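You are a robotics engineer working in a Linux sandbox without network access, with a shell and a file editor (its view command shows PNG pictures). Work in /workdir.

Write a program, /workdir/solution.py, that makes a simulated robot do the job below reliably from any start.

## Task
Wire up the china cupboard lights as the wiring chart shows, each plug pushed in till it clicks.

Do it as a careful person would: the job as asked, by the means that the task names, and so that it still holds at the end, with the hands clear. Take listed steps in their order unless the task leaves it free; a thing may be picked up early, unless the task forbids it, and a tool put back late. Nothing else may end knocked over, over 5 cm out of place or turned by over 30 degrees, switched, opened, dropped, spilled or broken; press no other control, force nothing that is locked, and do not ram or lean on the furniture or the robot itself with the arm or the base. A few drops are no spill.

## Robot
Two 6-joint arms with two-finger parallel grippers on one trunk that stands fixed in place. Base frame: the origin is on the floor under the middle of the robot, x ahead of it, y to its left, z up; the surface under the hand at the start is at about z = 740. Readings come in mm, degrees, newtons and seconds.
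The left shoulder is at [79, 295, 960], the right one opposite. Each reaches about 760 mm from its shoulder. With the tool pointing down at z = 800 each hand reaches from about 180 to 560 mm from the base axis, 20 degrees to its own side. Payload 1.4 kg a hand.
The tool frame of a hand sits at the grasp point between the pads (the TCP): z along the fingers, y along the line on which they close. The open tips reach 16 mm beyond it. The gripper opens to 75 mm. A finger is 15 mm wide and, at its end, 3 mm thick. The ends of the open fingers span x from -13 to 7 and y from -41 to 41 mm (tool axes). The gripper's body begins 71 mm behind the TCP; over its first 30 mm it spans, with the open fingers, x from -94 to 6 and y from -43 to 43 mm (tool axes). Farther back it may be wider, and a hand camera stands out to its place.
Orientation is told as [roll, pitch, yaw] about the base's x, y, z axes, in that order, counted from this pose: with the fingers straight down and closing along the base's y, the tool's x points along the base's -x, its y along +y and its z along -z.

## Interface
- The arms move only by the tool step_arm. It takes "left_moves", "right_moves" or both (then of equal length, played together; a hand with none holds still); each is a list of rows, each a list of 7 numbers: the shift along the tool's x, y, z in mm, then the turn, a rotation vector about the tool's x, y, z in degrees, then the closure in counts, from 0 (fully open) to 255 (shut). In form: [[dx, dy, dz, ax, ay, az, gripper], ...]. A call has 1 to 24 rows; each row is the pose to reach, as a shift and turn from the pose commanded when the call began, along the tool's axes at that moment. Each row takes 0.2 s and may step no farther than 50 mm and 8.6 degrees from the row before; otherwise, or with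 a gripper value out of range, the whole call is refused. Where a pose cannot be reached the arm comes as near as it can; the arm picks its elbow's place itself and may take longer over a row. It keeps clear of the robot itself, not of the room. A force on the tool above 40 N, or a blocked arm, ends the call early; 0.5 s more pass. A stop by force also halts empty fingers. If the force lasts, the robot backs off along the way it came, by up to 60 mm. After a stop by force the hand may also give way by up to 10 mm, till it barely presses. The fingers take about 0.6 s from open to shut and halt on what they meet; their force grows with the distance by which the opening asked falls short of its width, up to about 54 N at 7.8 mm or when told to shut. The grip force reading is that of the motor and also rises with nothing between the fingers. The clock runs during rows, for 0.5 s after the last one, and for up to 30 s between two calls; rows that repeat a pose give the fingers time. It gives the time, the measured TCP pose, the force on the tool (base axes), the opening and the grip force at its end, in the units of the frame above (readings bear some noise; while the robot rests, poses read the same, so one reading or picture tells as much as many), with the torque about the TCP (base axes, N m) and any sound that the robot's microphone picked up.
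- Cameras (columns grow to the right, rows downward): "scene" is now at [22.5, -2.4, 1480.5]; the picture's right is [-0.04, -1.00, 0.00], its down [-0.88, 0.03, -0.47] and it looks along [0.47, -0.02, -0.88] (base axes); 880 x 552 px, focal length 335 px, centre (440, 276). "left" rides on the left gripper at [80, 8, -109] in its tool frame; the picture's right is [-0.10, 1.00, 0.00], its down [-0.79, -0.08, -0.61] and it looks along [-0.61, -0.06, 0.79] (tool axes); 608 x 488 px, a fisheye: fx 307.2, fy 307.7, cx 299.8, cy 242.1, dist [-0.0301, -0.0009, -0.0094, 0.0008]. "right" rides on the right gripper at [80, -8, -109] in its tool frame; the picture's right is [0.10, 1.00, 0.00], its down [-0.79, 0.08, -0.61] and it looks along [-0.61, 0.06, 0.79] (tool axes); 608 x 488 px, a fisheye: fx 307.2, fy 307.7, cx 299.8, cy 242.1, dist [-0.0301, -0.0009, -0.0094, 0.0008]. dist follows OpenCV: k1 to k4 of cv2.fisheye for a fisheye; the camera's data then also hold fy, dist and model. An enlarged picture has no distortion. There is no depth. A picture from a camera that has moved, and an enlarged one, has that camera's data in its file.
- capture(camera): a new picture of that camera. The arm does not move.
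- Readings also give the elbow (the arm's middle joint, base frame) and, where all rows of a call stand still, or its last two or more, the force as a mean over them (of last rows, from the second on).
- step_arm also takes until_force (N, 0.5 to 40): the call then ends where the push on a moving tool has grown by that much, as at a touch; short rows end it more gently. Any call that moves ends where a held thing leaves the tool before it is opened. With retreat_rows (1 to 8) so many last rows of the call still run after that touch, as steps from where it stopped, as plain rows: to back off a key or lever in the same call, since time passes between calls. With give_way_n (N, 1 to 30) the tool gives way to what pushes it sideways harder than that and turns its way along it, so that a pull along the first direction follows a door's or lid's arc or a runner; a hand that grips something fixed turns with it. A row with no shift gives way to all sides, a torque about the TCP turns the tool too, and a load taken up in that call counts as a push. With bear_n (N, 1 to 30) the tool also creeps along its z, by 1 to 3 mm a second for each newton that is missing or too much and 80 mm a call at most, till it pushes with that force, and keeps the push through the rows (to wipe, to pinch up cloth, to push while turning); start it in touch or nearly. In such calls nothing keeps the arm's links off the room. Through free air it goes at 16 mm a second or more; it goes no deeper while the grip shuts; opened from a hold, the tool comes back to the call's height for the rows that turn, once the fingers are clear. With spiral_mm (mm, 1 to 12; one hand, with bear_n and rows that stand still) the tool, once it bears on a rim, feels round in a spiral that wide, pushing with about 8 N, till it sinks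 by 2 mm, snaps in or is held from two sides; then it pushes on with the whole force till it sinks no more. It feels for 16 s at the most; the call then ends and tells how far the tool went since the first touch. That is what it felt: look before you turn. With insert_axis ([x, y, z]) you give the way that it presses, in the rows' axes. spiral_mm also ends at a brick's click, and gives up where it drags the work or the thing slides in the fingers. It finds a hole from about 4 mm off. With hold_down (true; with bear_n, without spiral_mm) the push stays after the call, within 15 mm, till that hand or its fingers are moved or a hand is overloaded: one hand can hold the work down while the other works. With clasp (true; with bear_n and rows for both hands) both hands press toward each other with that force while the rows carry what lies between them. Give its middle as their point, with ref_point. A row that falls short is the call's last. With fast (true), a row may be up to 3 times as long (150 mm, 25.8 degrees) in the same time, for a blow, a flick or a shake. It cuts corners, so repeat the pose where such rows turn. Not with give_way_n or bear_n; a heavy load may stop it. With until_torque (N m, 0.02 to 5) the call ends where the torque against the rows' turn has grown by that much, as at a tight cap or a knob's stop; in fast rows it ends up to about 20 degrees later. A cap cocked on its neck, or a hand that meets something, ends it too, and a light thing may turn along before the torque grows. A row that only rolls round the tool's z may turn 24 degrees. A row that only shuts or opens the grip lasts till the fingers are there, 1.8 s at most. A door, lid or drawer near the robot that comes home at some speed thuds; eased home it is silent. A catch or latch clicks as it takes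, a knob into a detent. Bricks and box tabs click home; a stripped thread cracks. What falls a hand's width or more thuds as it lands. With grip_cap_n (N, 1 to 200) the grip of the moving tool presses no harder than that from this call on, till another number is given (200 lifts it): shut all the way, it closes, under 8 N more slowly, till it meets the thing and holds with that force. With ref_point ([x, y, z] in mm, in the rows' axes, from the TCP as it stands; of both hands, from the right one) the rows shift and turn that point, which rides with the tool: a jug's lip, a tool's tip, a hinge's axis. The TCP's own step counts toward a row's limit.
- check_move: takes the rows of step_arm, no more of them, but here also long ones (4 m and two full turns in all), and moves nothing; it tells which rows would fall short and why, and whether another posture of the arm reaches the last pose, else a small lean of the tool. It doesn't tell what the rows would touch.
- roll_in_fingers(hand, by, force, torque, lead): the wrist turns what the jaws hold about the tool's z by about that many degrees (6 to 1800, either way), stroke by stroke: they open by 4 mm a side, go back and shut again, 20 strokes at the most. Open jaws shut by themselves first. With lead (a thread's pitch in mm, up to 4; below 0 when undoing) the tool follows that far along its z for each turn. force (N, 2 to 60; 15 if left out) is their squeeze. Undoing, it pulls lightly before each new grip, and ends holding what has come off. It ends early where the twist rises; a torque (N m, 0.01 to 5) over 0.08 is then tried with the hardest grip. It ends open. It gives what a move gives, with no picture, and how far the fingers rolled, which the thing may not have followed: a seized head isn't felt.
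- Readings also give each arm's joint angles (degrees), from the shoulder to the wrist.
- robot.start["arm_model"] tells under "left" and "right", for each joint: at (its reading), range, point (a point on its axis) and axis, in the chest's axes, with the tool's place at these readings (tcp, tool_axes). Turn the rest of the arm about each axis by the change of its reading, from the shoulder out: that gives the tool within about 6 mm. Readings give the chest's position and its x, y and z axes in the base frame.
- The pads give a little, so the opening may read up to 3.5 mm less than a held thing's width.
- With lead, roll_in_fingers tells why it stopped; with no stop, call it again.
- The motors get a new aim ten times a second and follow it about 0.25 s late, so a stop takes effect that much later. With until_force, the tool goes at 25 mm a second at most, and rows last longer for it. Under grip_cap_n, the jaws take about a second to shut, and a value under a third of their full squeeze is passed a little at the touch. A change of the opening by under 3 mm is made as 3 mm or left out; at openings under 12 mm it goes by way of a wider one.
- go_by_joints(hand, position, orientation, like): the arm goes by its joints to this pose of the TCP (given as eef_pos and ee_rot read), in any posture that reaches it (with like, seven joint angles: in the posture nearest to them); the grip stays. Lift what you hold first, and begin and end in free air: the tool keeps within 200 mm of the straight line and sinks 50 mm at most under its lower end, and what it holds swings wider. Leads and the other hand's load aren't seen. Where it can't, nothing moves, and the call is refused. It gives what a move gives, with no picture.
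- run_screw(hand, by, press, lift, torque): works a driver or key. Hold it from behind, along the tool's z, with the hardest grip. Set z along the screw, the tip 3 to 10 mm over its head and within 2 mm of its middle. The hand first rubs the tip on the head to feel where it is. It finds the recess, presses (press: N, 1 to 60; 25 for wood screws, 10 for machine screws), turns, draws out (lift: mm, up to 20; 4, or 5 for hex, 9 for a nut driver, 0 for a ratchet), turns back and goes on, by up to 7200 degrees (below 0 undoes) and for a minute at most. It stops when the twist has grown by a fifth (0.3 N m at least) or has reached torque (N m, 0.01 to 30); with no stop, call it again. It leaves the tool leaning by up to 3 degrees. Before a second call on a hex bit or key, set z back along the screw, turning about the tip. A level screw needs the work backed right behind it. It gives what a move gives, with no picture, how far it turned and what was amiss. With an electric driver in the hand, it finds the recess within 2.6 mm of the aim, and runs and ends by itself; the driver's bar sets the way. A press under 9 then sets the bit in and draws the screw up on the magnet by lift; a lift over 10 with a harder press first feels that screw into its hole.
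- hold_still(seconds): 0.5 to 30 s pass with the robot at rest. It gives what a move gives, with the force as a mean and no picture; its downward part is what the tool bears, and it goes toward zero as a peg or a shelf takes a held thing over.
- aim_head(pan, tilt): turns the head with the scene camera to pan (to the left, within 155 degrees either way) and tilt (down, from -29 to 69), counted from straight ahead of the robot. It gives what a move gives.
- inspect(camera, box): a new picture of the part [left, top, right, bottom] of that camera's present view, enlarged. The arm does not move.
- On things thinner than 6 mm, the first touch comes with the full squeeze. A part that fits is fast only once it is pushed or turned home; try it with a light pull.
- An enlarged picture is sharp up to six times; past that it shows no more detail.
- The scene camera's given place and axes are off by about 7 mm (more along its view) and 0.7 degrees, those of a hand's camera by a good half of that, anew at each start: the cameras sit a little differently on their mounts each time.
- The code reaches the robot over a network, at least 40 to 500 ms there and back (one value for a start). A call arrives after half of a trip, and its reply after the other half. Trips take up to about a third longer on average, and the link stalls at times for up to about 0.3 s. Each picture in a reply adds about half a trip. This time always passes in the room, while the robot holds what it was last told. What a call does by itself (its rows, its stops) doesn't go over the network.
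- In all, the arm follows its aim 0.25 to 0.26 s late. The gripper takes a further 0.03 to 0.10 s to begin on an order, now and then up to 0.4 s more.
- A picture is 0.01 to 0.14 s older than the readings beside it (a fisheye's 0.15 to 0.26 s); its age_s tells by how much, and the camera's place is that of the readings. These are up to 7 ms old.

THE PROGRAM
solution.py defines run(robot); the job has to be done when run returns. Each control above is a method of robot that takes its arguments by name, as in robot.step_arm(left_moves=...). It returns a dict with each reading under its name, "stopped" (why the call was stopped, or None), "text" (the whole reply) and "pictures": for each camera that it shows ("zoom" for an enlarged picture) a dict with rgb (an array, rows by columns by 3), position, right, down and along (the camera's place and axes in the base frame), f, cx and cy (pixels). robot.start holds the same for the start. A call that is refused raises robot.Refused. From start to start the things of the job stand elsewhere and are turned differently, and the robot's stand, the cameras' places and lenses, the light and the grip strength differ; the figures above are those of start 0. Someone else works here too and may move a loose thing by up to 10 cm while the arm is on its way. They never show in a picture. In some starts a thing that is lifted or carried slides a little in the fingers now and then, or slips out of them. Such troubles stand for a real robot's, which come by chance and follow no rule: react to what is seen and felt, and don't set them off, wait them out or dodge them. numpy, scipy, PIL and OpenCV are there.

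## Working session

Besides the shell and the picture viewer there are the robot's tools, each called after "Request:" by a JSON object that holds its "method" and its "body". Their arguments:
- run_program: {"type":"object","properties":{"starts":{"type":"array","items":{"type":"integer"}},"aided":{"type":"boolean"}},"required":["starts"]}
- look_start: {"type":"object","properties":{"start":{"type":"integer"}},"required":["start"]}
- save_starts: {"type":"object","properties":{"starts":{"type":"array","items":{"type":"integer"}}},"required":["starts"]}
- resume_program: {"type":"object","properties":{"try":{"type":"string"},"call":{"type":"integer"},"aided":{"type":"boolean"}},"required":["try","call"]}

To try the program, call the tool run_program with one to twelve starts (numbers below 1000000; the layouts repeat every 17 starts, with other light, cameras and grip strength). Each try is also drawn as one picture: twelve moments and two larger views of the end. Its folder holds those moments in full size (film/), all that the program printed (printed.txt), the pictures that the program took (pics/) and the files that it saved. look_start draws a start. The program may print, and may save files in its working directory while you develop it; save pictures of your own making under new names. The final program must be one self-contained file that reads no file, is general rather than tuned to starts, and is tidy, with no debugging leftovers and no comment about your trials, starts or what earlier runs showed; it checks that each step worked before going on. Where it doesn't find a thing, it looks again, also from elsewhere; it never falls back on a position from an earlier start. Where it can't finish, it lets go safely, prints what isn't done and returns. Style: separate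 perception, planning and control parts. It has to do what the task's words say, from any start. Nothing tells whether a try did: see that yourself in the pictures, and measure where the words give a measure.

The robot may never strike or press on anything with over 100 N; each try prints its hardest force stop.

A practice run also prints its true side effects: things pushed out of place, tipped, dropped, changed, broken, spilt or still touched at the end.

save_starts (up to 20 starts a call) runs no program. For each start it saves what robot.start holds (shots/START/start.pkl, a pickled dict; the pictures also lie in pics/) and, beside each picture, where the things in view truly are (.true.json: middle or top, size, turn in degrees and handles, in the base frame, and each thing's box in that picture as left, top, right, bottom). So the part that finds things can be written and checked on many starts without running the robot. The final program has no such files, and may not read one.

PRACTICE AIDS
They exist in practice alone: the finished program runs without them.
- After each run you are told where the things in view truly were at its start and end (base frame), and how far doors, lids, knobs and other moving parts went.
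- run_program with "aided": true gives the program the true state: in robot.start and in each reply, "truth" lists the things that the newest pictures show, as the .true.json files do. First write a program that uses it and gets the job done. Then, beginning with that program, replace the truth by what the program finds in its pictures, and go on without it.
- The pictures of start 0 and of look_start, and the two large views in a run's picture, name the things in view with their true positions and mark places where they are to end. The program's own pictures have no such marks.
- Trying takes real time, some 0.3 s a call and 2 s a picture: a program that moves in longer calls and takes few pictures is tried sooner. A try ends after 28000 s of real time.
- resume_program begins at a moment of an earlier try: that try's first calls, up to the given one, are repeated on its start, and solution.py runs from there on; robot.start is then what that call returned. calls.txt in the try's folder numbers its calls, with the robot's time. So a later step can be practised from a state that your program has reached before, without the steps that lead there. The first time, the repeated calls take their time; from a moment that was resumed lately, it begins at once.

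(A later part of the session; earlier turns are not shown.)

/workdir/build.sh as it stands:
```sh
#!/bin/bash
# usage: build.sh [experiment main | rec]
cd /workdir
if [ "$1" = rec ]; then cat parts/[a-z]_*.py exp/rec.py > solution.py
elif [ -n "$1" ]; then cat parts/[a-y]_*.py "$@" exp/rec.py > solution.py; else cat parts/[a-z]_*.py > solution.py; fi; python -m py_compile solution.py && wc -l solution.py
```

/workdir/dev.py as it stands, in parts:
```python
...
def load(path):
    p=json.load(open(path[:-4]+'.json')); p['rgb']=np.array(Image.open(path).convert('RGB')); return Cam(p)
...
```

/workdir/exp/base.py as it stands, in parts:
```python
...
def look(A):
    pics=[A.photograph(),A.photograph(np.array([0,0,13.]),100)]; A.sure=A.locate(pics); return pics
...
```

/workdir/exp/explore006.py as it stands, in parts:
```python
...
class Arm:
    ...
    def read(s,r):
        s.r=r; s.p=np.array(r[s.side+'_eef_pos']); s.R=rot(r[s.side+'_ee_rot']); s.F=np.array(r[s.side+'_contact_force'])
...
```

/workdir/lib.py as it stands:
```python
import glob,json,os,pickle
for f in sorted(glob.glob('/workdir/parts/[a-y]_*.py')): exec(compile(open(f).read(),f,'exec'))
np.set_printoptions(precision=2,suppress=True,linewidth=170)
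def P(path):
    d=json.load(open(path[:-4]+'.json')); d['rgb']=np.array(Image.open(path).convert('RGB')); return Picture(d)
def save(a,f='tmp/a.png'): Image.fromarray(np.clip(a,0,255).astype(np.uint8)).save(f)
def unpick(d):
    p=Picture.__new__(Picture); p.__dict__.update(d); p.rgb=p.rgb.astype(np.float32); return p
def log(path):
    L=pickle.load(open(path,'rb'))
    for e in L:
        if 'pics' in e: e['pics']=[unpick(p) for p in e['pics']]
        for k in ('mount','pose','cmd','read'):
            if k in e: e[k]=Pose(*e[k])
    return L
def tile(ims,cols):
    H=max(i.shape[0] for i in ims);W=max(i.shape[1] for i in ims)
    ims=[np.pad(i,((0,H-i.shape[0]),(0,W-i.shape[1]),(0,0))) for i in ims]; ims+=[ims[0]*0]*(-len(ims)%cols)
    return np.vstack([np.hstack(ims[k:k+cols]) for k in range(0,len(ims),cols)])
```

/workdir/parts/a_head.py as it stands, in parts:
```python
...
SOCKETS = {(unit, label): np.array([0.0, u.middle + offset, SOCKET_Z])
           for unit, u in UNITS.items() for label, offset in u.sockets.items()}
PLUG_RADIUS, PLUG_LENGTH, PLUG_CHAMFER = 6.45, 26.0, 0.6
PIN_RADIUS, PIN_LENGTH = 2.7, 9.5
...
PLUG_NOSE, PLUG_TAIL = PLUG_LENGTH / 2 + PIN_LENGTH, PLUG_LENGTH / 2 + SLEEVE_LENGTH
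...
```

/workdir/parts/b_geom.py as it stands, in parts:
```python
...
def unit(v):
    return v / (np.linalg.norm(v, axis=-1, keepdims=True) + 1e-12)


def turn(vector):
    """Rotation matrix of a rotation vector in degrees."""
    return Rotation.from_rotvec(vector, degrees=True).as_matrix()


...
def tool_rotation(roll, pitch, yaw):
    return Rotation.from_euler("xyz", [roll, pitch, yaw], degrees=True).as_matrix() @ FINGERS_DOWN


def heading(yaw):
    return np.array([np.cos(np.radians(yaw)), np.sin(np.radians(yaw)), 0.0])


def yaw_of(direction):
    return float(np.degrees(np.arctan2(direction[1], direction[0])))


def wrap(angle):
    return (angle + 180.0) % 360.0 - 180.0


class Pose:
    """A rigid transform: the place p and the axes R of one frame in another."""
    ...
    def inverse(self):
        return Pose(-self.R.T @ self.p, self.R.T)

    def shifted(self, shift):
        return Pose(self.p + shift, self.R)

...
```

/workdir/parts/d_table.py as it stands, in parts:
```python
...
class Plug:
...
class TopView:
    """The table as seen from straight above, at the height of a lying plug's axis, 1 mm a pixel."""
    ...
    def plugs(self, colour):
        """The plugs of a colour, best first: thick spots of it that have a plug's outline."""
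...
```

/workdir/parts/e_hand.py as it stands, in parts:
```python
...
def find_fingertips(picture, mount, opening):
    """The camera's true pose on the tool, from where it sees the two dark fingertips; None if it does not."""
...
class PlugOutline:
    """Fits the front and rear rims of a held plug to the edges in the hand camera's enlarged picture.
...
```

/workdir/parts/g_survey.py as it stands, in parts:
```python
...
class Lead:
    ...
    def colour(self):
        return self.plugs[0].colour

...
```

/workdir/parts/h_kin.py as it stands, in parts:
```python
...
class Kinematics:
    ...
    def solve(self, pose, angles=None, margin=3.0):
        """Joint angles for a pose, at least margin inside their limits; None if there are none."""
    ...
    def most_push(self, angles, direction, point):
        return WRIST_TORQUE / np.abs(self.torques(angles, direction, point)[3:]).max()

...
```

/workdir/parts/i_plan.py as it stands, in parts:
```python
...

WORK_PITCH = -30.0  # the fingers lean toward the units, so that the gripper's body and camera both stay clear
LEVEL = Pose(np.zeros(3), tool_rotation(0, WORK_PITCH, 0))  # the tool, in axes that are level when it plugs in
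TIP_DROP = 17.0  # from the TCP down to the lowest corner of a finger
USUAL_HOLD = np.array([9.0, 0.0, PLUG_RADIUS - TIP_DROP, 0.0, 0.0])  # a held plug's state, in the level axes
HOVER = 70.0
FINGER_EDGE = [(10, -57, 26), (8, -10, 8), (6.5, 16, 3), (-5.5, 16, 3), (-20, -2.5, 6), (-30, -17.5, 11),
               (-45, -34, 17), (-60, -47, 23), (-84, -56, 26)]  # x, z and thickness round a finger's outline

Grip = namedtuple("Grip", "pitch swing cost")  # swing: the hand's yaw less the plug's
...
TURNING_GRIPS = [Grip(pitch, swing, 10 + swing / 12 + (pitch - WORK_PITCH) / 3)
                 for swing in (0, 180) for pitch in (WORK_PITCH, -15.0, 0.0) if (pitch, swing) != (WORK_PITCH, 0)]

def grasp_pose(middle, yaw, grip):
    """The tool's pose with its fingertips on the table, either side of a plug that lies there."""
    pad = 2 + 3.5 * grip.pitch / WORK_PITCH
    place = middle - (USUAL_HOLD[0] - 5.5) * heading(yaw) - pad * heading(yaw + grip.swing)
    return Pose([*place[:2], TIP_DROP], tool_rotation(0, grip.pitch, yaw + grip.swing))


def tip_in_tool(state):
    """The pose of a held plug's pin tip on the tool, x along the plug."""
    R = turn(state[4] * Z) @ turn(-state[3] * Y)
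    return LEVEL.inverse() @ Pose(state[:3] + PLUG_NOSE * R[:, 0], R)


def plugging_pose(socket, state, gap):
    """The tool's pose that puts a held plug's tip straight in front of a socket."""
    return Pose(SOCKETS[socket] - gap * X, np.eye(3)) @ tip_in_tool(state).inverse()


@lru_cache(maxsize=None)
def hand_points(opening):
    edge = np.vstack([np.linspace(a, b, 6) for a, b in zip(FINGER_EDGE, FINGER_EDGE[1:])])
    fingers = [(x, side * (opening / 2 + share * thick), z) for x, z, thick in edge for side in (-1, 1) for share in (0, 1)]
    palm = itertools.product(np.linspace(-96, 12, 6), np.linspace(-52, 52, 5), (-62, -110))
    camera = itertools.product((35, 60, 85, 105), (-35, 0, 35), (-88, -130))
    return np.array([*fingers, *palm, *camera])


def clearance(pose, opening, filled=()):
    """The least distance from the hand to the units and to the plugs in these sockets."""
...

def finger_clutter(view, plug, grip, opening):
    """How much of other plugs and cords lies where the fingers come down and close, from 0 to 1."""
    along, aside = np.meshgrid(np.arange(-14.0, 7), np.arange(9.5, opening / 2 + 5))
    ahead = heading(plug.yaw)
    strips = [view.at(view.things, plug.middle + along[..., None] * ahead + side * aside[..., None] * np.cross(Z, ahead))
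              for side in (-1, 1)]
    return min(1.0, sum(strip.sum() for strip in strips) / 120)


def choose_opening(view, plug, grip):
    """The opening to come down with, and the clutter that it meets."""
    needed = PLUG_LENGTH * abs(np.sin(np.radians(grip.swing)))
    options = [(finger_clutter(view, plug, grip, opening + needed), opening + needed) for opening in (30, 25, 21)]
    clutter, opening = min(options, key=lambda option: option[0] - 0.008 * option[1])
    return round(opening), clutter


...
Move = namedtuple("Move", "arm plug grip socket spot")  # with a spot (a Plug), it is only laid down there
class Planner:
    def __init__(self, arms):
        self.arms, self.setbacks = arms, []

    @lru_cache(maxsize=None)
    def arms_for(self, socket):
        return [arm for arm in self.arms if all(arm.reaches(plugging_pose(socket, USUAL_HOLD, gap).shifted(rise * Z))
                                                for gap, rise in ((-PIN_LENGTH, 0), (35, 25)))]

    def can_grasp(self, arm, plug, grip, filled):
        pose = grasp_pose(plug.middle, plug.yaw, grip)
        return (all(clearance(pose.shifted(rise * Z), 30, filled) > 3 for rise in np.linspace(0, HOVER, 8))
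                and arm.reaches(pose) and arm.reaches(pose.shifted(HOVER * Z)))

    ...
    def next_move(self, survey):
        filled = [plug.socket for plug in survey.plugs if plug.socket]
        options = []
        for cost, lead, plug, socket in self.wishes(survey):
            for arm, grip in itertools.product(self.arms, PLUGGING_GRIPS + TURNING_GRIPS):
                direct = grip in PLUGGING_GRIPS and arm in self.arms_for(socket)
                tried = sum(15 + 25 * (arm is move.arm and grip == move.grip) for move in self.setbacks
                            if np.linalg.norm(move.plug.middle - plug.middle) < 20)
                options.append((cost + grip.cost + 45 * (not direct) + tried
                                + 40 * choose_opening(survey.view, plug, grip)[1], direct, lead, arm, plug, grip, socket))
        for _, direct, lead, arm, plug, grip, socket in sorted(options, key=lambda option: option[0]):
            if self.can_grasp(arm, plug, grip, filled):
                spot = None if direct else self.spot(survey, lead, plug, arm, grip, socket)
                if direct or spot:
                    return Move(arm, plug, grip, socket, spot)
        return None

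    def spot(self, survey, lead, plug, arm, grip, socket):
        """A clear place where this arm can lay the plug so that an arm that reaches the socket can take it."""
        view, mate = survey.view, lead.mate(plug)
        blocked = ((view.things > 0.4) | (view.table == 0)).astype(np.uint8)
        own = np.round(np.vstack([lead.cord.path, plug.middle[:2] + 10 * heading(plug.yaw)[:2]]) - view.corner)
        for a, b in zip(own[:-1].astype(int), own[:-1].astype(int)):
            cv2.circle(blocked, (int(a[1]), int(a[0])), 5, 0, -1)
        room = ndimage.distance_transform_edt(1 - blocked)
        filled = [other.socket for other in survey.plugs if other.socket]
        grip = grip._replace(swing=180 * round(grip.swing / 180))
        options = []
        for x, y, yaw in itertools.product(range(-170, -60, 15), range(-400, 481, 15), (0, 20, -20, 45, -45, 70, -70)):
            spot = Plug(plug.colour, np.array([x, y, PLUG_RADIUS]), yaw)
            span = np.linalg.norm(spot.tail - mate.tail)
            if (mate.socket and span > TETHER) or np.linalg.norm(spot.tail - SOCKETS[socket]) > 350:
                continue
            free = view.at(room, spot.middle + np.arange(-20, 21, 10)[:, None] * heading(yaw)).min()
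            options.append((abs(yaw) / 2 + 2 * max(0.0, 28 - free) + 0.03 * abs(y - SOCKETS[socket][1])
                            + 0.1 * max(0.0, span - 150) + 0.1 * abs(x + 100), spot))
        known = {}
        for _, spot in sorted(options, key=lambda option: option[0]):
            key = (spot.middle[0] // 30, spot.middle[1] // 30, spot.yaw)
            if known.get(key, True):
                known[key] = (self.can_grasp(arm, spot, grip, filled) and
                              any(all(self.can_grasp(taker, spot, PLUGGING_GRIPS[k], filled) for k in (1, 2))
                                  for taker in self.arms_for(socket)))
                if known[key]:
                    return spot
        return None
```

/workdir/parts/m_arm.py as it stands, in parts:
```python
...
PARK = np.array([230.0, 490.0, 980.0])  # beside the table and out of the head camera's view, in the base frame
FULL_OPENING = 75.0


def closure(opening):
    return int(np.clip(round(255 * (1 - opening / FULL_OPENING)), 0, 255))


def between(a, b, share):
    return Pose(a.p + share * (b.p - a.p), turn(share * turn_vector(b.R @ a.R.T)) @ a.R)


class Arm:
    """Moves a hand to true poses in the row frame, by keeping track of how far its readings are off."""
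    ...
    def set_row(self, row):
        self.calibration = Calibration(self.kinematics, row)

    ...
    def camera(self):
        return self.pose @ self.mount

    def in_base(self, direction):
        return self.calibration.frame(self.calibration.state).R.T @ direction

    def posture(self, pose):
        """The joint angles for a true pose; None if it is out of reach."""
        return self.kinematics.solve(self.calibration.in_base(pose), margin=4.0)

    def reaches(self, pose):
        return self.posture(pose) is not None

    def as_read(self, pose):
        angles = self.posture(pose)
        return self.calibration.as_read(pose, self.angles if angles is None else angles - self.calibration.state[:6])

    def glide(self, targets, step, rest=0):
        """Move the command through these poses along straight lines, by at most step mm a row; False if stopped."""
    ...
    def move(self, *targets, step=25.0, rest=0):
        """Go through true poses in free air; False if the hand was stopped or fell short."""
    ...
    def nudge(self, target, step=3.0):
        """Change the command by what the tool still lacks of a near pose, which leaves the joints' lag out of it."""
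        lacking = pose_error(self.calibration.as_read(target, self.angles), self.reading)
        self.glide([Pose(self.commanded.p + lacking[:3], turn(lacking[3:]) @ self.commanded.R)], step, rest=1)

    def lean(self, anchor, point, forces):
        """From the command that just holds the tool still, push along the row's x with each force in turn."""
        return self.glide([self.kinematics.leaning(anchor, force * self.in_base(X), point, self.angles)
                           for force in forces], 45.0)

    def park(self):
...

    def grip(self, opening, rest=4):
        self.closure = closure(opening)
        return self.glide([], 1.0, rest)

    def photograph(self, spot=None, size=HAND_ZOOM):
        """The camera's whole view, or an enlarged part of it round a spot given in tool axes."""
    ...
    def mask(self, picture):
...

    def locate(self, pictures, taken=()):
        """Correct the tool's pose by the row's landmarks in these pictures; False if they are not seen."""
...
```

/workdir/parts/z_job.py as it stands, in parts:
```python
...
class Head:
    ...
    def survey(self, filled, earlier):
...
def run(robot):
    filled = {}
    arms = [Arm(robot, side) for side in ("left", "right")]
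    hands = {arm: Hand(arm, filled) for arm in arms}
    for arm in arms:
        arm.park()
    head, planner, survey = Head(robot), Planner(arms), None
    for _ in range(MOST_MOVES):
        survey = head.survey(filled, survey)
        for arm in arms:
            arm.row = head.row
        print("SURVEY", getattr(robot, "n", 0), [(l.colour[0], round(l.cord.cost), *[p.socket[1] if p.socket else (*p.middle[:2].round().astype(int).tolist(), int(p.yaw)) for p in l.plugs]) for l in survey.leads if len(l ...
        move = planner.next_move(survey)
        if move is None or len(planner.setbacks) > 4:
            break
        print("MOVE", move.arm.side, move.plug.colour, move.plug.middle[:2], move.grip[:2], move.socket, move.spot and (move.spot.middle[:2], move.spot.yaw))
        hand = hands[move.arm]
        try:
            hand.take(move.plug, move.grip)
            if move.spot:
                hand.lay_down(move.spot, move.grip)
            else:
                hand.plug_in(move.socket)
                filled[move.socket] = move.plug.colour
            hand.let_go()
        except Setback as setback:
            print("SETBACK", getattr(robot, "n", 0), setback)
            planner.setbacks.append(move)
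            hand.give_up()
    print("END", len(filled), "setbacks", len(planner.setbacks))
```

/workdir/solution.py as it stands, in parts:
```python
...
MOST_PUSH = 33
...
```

```bash
cd /workdir && python - <<'E'
def sub(f,a,b,n=1):
    s=open(f).read(); assert a in s,(f,a); open(f,'w').write(s.replace(a,b,n))
f='parts/i_plan.py'
sub(f,"WORK_PITCH = -30.0","WORK_PITCH = -36.0")
sub(f,"TIP_DROP = 17.0","TIP_DROP = 16.8")
sub(f,"np.array([9.0, 0.0, PLUG_RADIUS","np.array([11.0, 0.0, PLUG_RADIUS")
sub(f,"for pitch in (WORK_PITCH, -15.0, 0.0)","for pitch in (WORK_PITCH, -18.0, 0.0)")
sub(f,'''    pad = 2 + 3.5 * grip.pitch / WORK_PITCH
    place = middle - (USUAL_HOLD[0] - 5.5) * heading(yaw)''','''    pad = 2 + 4 * grip.pitch / WORK_PITCH
    place = middle - (USUAL_HOLD[0] - 6) * heading(yaw)''')
sub(f,'''def plugging_pose(socket, state, gap):
    """The tool's pose that puts a held plug's tip straight in front of a socket."""
    return Pose(SOCKETS[socket] - gap * X, np.eye(3)) @ tip_in_tool(state).inverse()
''','''def plugging_pose(socket, state, gap, roll):
    """The tool's pose that puts a held plug's tip straight in front of a socket, the hand rolled about the plug."""
    return Pose(SOCKETS[socket] - gap * X, turn(roll * X)) @ tip_in_tool(state).inverse()
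''')
sub(f,'''    camera = itertools.product((35, 60, 85, 105), (-35, 0, 35), (-88, -130))
    return np.array([*fingers, *palm, *camera])''','''    camera = itertools.product((40, 72, 104), (-22, 0, 22), (-104, -136))
    return np.array([*fingers, *palm, *camera])''')
sub(f,'''def finger_clutter(''','''def choose_roll(arm, socket, state, filled):
    """How far to lean the hand sideways at a socket, which shares the push between two wrist joints; or None."""
    options = []
    for roll in ROLLS:
        angles = arm.posture(plugging_pose(socket, state, -PIN_LENGTH - 5, roll))
        if (angles is not None and clearance(plugging_pose(socket, state, -PIN_LENGTH, roll), 20, filled) > 2
                and arm.reaches(plugging_pose(socket, state, 40, roll).shifted(40 * Z))):
            push = min(arm.kinematics.most_push(angles, X, tip_in_tool(state).p), MOST_PUSH)
            hides_row = roll * (SOCKETS[socket][1] - 50) > 0
            options.append((push - 0.03 * abs(roll) - 1.5 * hides_row, roll))
    return max(options)[1] if options else None


def finger_clutter(''')
sub(f,"HOVER = 70.0\n","HOVER = 70.0\nROLLS = (0, 15, -15, 30, -30, 38, -38, 45, -45)\nMOST_PUSH = 33.0\n")
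sub(f,'''    @lru_cache(maxsize=None)
    def arms_for(self, socket):
        return [arm for arm in self.arms if all(arm.reaches(plugging_pose(socket, USUAL_HOLD, gap).shifted(rise * Z))
                                                for gap, rise in ((-PIN_LENGTH, 0), (35, 25)))]
''','''    def arms_for(self, socket):
        if socket not in self.pluggers:
            self.pluggers[socket] = [arm for arm in self.arms if choose_roll(arm, socket, USUAL_HOLD, self.filled) is not None]
        return self.pluggers[socket]
''')
sub(f,'''        self.arms, self.setbacks = arms, []
''','''        self.arms, self.history, self.filled, self.pluggers = arms, [], [], {}
''')
sub(f,'''        filled = [plug.socket for plug in survey.plugs if plug.socket]
        options = []
        for cost, lead''','''        self.filled, self.pluggers = [plug.socket for plug in survey.plugs if plug.socket], {}
        options = []
        for cost, lead''')
sub(f,'''for move in self.setbacks
                            if np.linalg.norm''','''for move in self.history
                            if move.plug.colour == plug.colour and np.linalg.norm''')
sub(f,"def can_grasp(self, arm, plug, grip, filled):","def can_grasp(self, arm, plug, grip):")
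sub(f,"clearance(pose.shifted(rise * Z), 30, filled)","clearance(pose.shifted(rise * Z), 30, self.filled)")
sub(f,"if self.can_grasp(arm, plug, grip, filled):","if self.can_grasp(arm, plug, grip):")
sub(f,'''                    return Move(arm, plug, grip, socket, spot)''','''                    self.history.append(Move(arm, plug, grip, socket, spot))
                    return self.history[-1]''')
sub(f,"        filled = [other.socket for other in survey.plugs if other.socket]\n","")
sub(f,"self.can_grasp(arm, spot, grip, filled)","self.can_grasp(arm, spot, grip)")
sub(f,"PLUGGING_GRIPS[k], filled)","PLUGGING_GRIPS[k])")
sub('parts/m_arm.py',"margin=4.0)","margin=JOINT_MARGINS)")
sub('parts/m_arm.py',"FULL_OPENING = 75.0\n","FULL_OPENING = 75.0\nJOINT_MARGINS = np.array([5.0, 5, 25, 6, 8, 6])\n")
sub('parts/m_arm.py',"        angles = self.posture(pose)\n        return self.calibration","        angles = self.kinematics.solve(self.calibration.in_base(pose), margin=0.0)\n        return self.calibration")

f='parts/z_job.py'
sub(f,'''        for arm in arms:
            arm.row = head.row
''','''        for arm in arms:
            if arm.calibration is None:
                arm.set_row(head.row)
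''')
sub(f,"len(planner.setbacks) > 4","setbacks > 7")
sub(f,"            planner.setbacks.append(move)\n","            setbacks += 1\n")
sub(f,'len(planner.setbacks))','setbacks, "moves", len(planner.history))')
sub(f,"    filled = {}\n","    filled, setbacks = {}, 0\n")
sub(f,'''print("SURVEY", getattr(robot, "n", 0), [(l.colour[0], round(l.cord.cost), *[p.socket[1] if p.socket else (*p.middle[:2].round().astype(int).tolist(), int(p.yaw)) for p in l.plugs]) for l in survey.leads if len(l.sockets) < 2 or l.cord.cost > 40])''',
'''print("SURVEY", getattr(robot, "n", 0), *["%s%d[%s]" % (l.colour[0], l.cord.cost, " ".join(p.socket[0][0] + p.socket[1] if p.socket else "%d,%d,%d" % (*p.middle[:2], p.yaw) for p in l.plugs)) for l in survey.leads if len(l.sockets) < 2 or l.cord.cost > 40])''')
E
cat > parts/n_skill.py <<'E'


# ======================================================================================
# Control: taking, carrying and plugging in
# ======================================================================================

CARRY_HEIGHTS = (85.0, 115.0)
CARRY_X = -75.0
HELD_WIDTHS = (10.0, 12.8)
GOOD_HOLD = np.array([[6.0, -2, -13.3, -6, -3.5], [17.0, 2, -2.0, 8, 3.5]])
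LEAST_SUPPORT = 0.6


class Setback(Exception):
    """A step did not work; the job goes on from a fresh look."""


class Hand:
    """What one arm does with plugs."""

    def __init__(self, arm, filled):
        self.arm, self.filled, self.calibrated = arm, filled, False
        self.colour, self.state = None, USUAL_HOLD

    def calibrate(self):
        """Find the camera's true place on the tool, with the open fingertips in front of the plain table."""
        arm, places = self.arm, []
        arm.closure = 0
        for y in (220, 180, 140, 100, 60, 20):
            above = Pose([-190, arm.calibration.row.inverse()(arm.sign * y * Y)[1], 110], tool_rotation(0, -15, 0))
            arm.move(above, step=45)
            found = find_fingertips(arm.photograph(10 * Z, 230), arm.mount, arm.opening)
            if found:
                places.append(found.p)
            if len(places) > 1 and np.sort(np.linalg.norm(places - np.median(places, axis=0), axis=1))[1] < 1.0:
                break
        if places:
            arm.mount = Pose(np.median(places, axis=0), arm.mount.R)
        print(arm.side, "mount", *places)
        self.calibrated = True

    def travel(self, target, step):
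        """Rise, cross at the lowest height that clears everything, and come down to a pose."""
        arm, start = self.arm, self.arm.pose
        for height in CARRY_HEIGHTS:
            ends = [Pose([min(pose.p[0], CARRY_X), pose.p[1], max(pose.p[2], height)], pose.R) for pose in (start, target)]
            if all(clearance(between(*ends, share), 30, self.filled) > 12 for share in np.linspace(0, 1, 15)):
                break
        if not (arm.move(*ends, step=step) or arm.move(ends[1], step=step)) or not arm.move(target, step=12, rest=1):
            raise Setback("the hand did not get there")

    def find_plug(self, expected):
        """Look for a loose plug with the hand's camera, near where it is expected."""
        arm = self.arm
        picture = arm.photograph()
        reach = 16 if arm.locate([picture], self.filled) else 28
        middle = np.round(expected.middle[:2]).astype(int)
        view = TopView([picture], arm.camera, middle - 80, middle + 80, [arm.mask(picture)])
        near = [plug for plug in view.plugs(expected.colour) if abs(wrap(plug.yaw - expected.yaw)) < 20
                and np.linalg.norm(plug.middle - expected.middle) < reach]
        if not near:
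            raise Setback(f"the {expected.colour} plug is not where it was")
        plug = max(near, key=lambda plug: plug.score)
        print("  see", (plug.middle - expected.middle)[:2], round(plug.score, 2), reach == 16 and arm.surprise)
        return plug, view

    def touch_down(self, pose):
        """Sink to a pose that has the fingertips on the table, barely pressing."""
        arm = self.arm
        if not arm.move(pose.shifted(10 * Z), step=10):
            raise Setback("something is in the way of the fingers")
        arm.nudge(pose.shifted(-0.5 * Z), step=4)
        if arm.pose.p[2] > pose.p[2] + 0.7:
            arm.nudge(pose.shifted(-0.5 * Z))
        print("  down", arm.pose.p - pose.p, arm.force)

    def sight_plug(self, picture=None):
        """The state of the plug between the fingers; None if it is not clearly seen."""
        arm = self.arm
        picture = picture or arm.photograph(LEVEL.inverse()(USUAL_HOLD[:3]))
        fit = PlugOutline(picture, LEVEL @ arm.mount, self.colour).fit(USUAL_HOLD)
        print("  state", fit.state, round(fit.support, 2), arm.opening)
        return fit.state if fit.support > LEAST_SUPPORT else None

    def take(self, plug, grip):
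        """Close the fingers on a loose plug; one that sits badly in them is taken again where it is seen to lie."""
        arm = self.arm
        if not self.calibrated:
            self.calibrate()
        arm.closure = closure(34)
        self.travel(grasp_pose(plug.middle, plug.yaw, grip).shifted(HOVER * Z), step=45)
        plug, view = self.find_plug(plug)
        opening, clutter = choose_opening(view, plug, grip)
        print("  opening", opening, "clutter", round(clutter, 2))
        for attempt in range(3):
            arm.grip(opening, rest=0 if attempt == 0 else 3)
            self.touch_down(grasp_pose(plug.middle, plug.yaw, grip))
            arm.grip(0, rest=5)
            self.colour, self.state = plug.colour, USUAL_HOLD
            if not HELD_WIDTHS[0] < arm.opening < HELD_WIDTHS[1]:
                raise Setback(f"the fingers closed to {arm.opening} mm, which is not one plug")
            state = self.sight_plug() if grip.pitch < -20 and abs(grip.swing) < 90 else None
            if state is None:
                return
            self.state = state
            if np.all(state > GOOD_HOLD[0]) and np.all(state < GOOD_HOLD[1]):
                return
            tip = arm.pose @ tip_in_tool(state)
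            plug = Plug(plug.colour, tip(-PLUG_NOSE * X), yaw_of(tip.R[:, 0]))
            grip = Grip(np.clip(WORK_PITCH - np.degrees(np.arcsin(tip.R[2, 0])), -44, -22), 0, 0)

    def check_grip(self):
        if self.arm.opening < HELD_WIDTHS[0] - 2:
            raise Setback("the plug has slipped out")

    def sight_tip(self, socket):
        """Measure the held plug and the row; gives the pose of the pin's tip, from the socket."""
        arm = self.arm
        self.check_grip()
        pictures = [arm.photograph(), arm.photograph(LEVEL.inverse()(USUAL_HOLD[:3]))]
        if not arm.locate(pictures, self.filled):
            raise Setback("the labels round the socket are not seen")
        state = self.sight_plug(pictures[1])
        if state is None:
            raise Setback("the plug is not seen between the fingers")
        self.state = state
        tip = (arm.pose @ tip_in_tool(state)).shifted(-SOCKETS[socket])
        print("  tip", tip.p, np.degrees(tip.R[1:, 0]), arm.surprise)
        return tip

    def line_up(self, socket, roll):
        """Bring the pin's tip to just in front of the socket, straight."""
        tip = self.sight_tip(socket)
        for _ in range(6):
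            if clearance(plugging_pose(socket, self.state, -PIN_LENGTH, roll), 12, self.filled) < 0.5:
                raise Setback("the plug sits badly in the fingers")
            aside = np.linalg.norm(tip.p[1:])
            if tip.p[0] > -7 and aside < 1.2 and np.degrees(np.linalg.norm(tip.R[1:, 0])) < 2:
                break
            self.arm.nudge(plugging_pose(socket, self.state, 3.5 + np.clip(aside - 2.5, 0, 6), roll))
            tip = self.sight_tip(socket)
        return tip

    def has_entered(self, socket):
        """Whether the line of sight to the pin's tip runs into the socket."""
        tip = self.sight_tip(socket).p
        ray = unit(tip + SOCKETS[socket] - self.arm.camera.p)
        nearest = tip - ray * np.clip(tip[1:] @ ray[1:] / (ray[1:] @ ray[1:]), -2, 2)
        return np.linalg.norm(nearest[1:]) < 1.3 and nearest[0] > -3

    def plug_in(self, socket):
        arm = self.arm
        roll = choose_roll(arm, socket, self.state, self.filled)
        if roll is None:
            raise Setback("the plug sits badly in the fingers")
        self.travel(plugging_pose(socket, self.state, 18, roll), step=20)
        for _ in range(3):
            tip = self.line_up(socket, roll)
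            pin, arm.snapped = tip_in_tool(self.state).p, False
            anchor = arm.commanded.shifted(arm.in_base((1.5 - tip.p[0]) * X - 0.6 * tip.p * [0, 1, 1]))
            arm.glide([anchor], 2.0)
            force, most = 5, min(MOST_PUSH, arm.kinematics.most_push(arm.angles, X, pin))
            arm.lean(anchor, pin, [1, 2, 3, 4, 5, 5])
            entered = arm.snapped or self.has_entered(socket)
            trail = []
            while entered and not arm.snapped and not arm.stopped and force < most + 2:
                step = 2 if force > 8 else 4
                arm.lean(anchor, pin, force + step * np.array([0.33, 0.67, 1, 1]))
                force += step
                trail.append("%d:%.0f/%.1f" % (force, -arm.force[0], arm.pose(pin)[0] - 0.27 * force))
            print("  PUSH", socket, arm.side, "roll", roll, "most", round(most), "force", force, arm.snapped, *trail)
            rest = anchor.shifted(arm.in_base((PIN_LENGTH - 1.5) * X)) if arm.snapped else anchor
            if not arm.stopped:
                arm.lean(rest, pin, np.linspace(force - 2, 0, 7))
            if arm.snapped:
                return
            self.draw_out(anchor, pin)
        raise Setback("the plug did not click in")

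    def draw_out(self, anchor, pin):
        """Pull straight back, harder step by step, until the pin is out of the socket."""
        arm = self.arm
        back = anchor.shifted(arm.in_base(-12 * X))
        arm.glide([back], 4.0)
        for force in range(2, 16, 2):
            if arm.pose(pin)[0] < -4:
                break
            arm.lean(back, pin, [-force])
        arm.glide([back], 10.0, rest=1)

    def lay_down(self, spot, grip):
        pose = grasp_pose(spot.middle, spot.yaw, grip._replace(swing=180 * round(grip.swing / 180)))
        self.travel(pose.shifted(45 * Z), step=20)
        self.check_grip()
        self.arm.locate([self.arm.photograph()], self.filled)
        self.touch_down(pose)

    def let_go(self):
        """Open a little, rise clear and park."""
        arm = self.arm
        if arm.closure > closure(20):
            arm.grip(21)
        self.colour, pose = None, arm.pose
        up = unit(np.cross(X, pose.R[:, 1])) if pose.p[2] > 30 and pose.R[1, 1] > 0.5 else Z
        clear = pose.shifted(28 * up - 6 * X)
        arm.move(clear, step=10)
        arm.move(Pose([min(clear.p[0] - 10, -50), clear.p[1], max(clear.p[2], 130)], pose.R), step=20)
        arm.park()

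    def give_up(self):
        """After a setback: put what is held on the table, straight below, and leave."""
        arm = self.arm
        if self.colour and arm.opening > 3 and arm.pose.p[2] > TIP_DROP + 8:
            pose = arm.pose
            below = Pose([min(pose.p[0], CARRY_X - 20), pose.p[1], TIP_DROP], tool_rotation(0, WORK_PITCH, yaw_of(-pose.R[:, 0])))
            arm.move(Pose([*below.p[:2], pose.p[2]], pose.R), Pose([*below.p[:2], pose.p[2]], below.R), step=10)
            try:
                self.touch_down(below)
            except Setback:
                pass
        self.let_go()
E
python - <<'E'
s=open('/workdir/parts/m_arm.py').read()
s=s.replace("        return self.glide([], 1.0, rest)\n","        self.glide([], 1.0, rest)\n")
open('/workdir/parts/m_arm.py','w').write(s)
E
cat > tmp/q.py <<'E'
exec(open('lib.py').read())
import time
class Rb: pass
for s,(rx,ry) in ((0,(485,10)),(2,(535,-140)),(4,(535,-90)),(15,(485,-140))):
    r=Rb(); r.start=pickle.load(open(f'shots/{s}/start.pkl','rb'))
    arms=[Arm(r,x) for x in ('left','right')]
    for a in arms: a.set_row(Pose([rx,ry,740],np.eye(3)))
    t=time.time(); out=[]
    for so in SOCKETS:
        o=so[0][0]+so[1]+':'
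        for a in arms:
            ro=choose_roll(a,so,USUAL_HOLD,[k for k in SOCKETS if k!=so])
            if ro is not None:
                o+=' %s%d/%d'%(a.side[0],ro,a.kinematics.most_push(a.posture(plugging_pose(so,USUAL_HOLD,-9,ro)),X,tip_in_tool(USUAL_HOLD).p))
        out.append(o)
    print(rx,ry,' | '.join(out),round(time.time()-t,1))
E
python tmp/q.py; ./build.sh rec
```

```text
485 10 sOUT: l-45/31 | dIN: l-45/29 | dOUT: l-45/28 r38/33 | lA: l45/32 r15/35 | sIN: l38/33 r-15/33 | sA: l38/35 r38/32 | sB: l30/34 r45/33 | sC: l15/32 r-38/34 | lB: l-15/35 r-45/32 | lC: l-45/32 r45/28 0.5
535 -140 sOUT: l-45/28 r45/33 | dIN: l45/31 r30/35 | dOUT: l-45/29 r30/33 | lA: l-45/32 r45/34 | sIN: l-38/33 r-38/31 | sA: l-30/33 r-45/32 | sB: l-30/34 r-45/31 | sC: l-30/36 r-45/30 | lB: r45/28 | lC: r45/31 0.5
535 -90 sOUT: l-45/28 | dIN: l-45/28 r38/34 | dOUT: l-45/29 r30/35 | lA: l45/34 r38/33 | sIN: l-38/31 r-30/30 | sA: l-38/33 r-45/34 | sB: l-38/34 r-45/33 | sC: l-30/34 r-45/31 | lB: l-45/33 r45/28 | lC: r45/30 0.5
485 -140 sOUT: l-45/28 r38/33 | dIN: l45/32 r15/35 | dOUT: l-45/30 r0/33 | lA: l-45/33 r-30/35 | sIN: l-30/33 r-38/33 | sA: l0/33 r-45/34 | sB: l-15/35 r-45/32 | sC: l-15/37 r-45/31 | lB: r45/29 | lC: r45/32 0.5
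1508 solution.py
```

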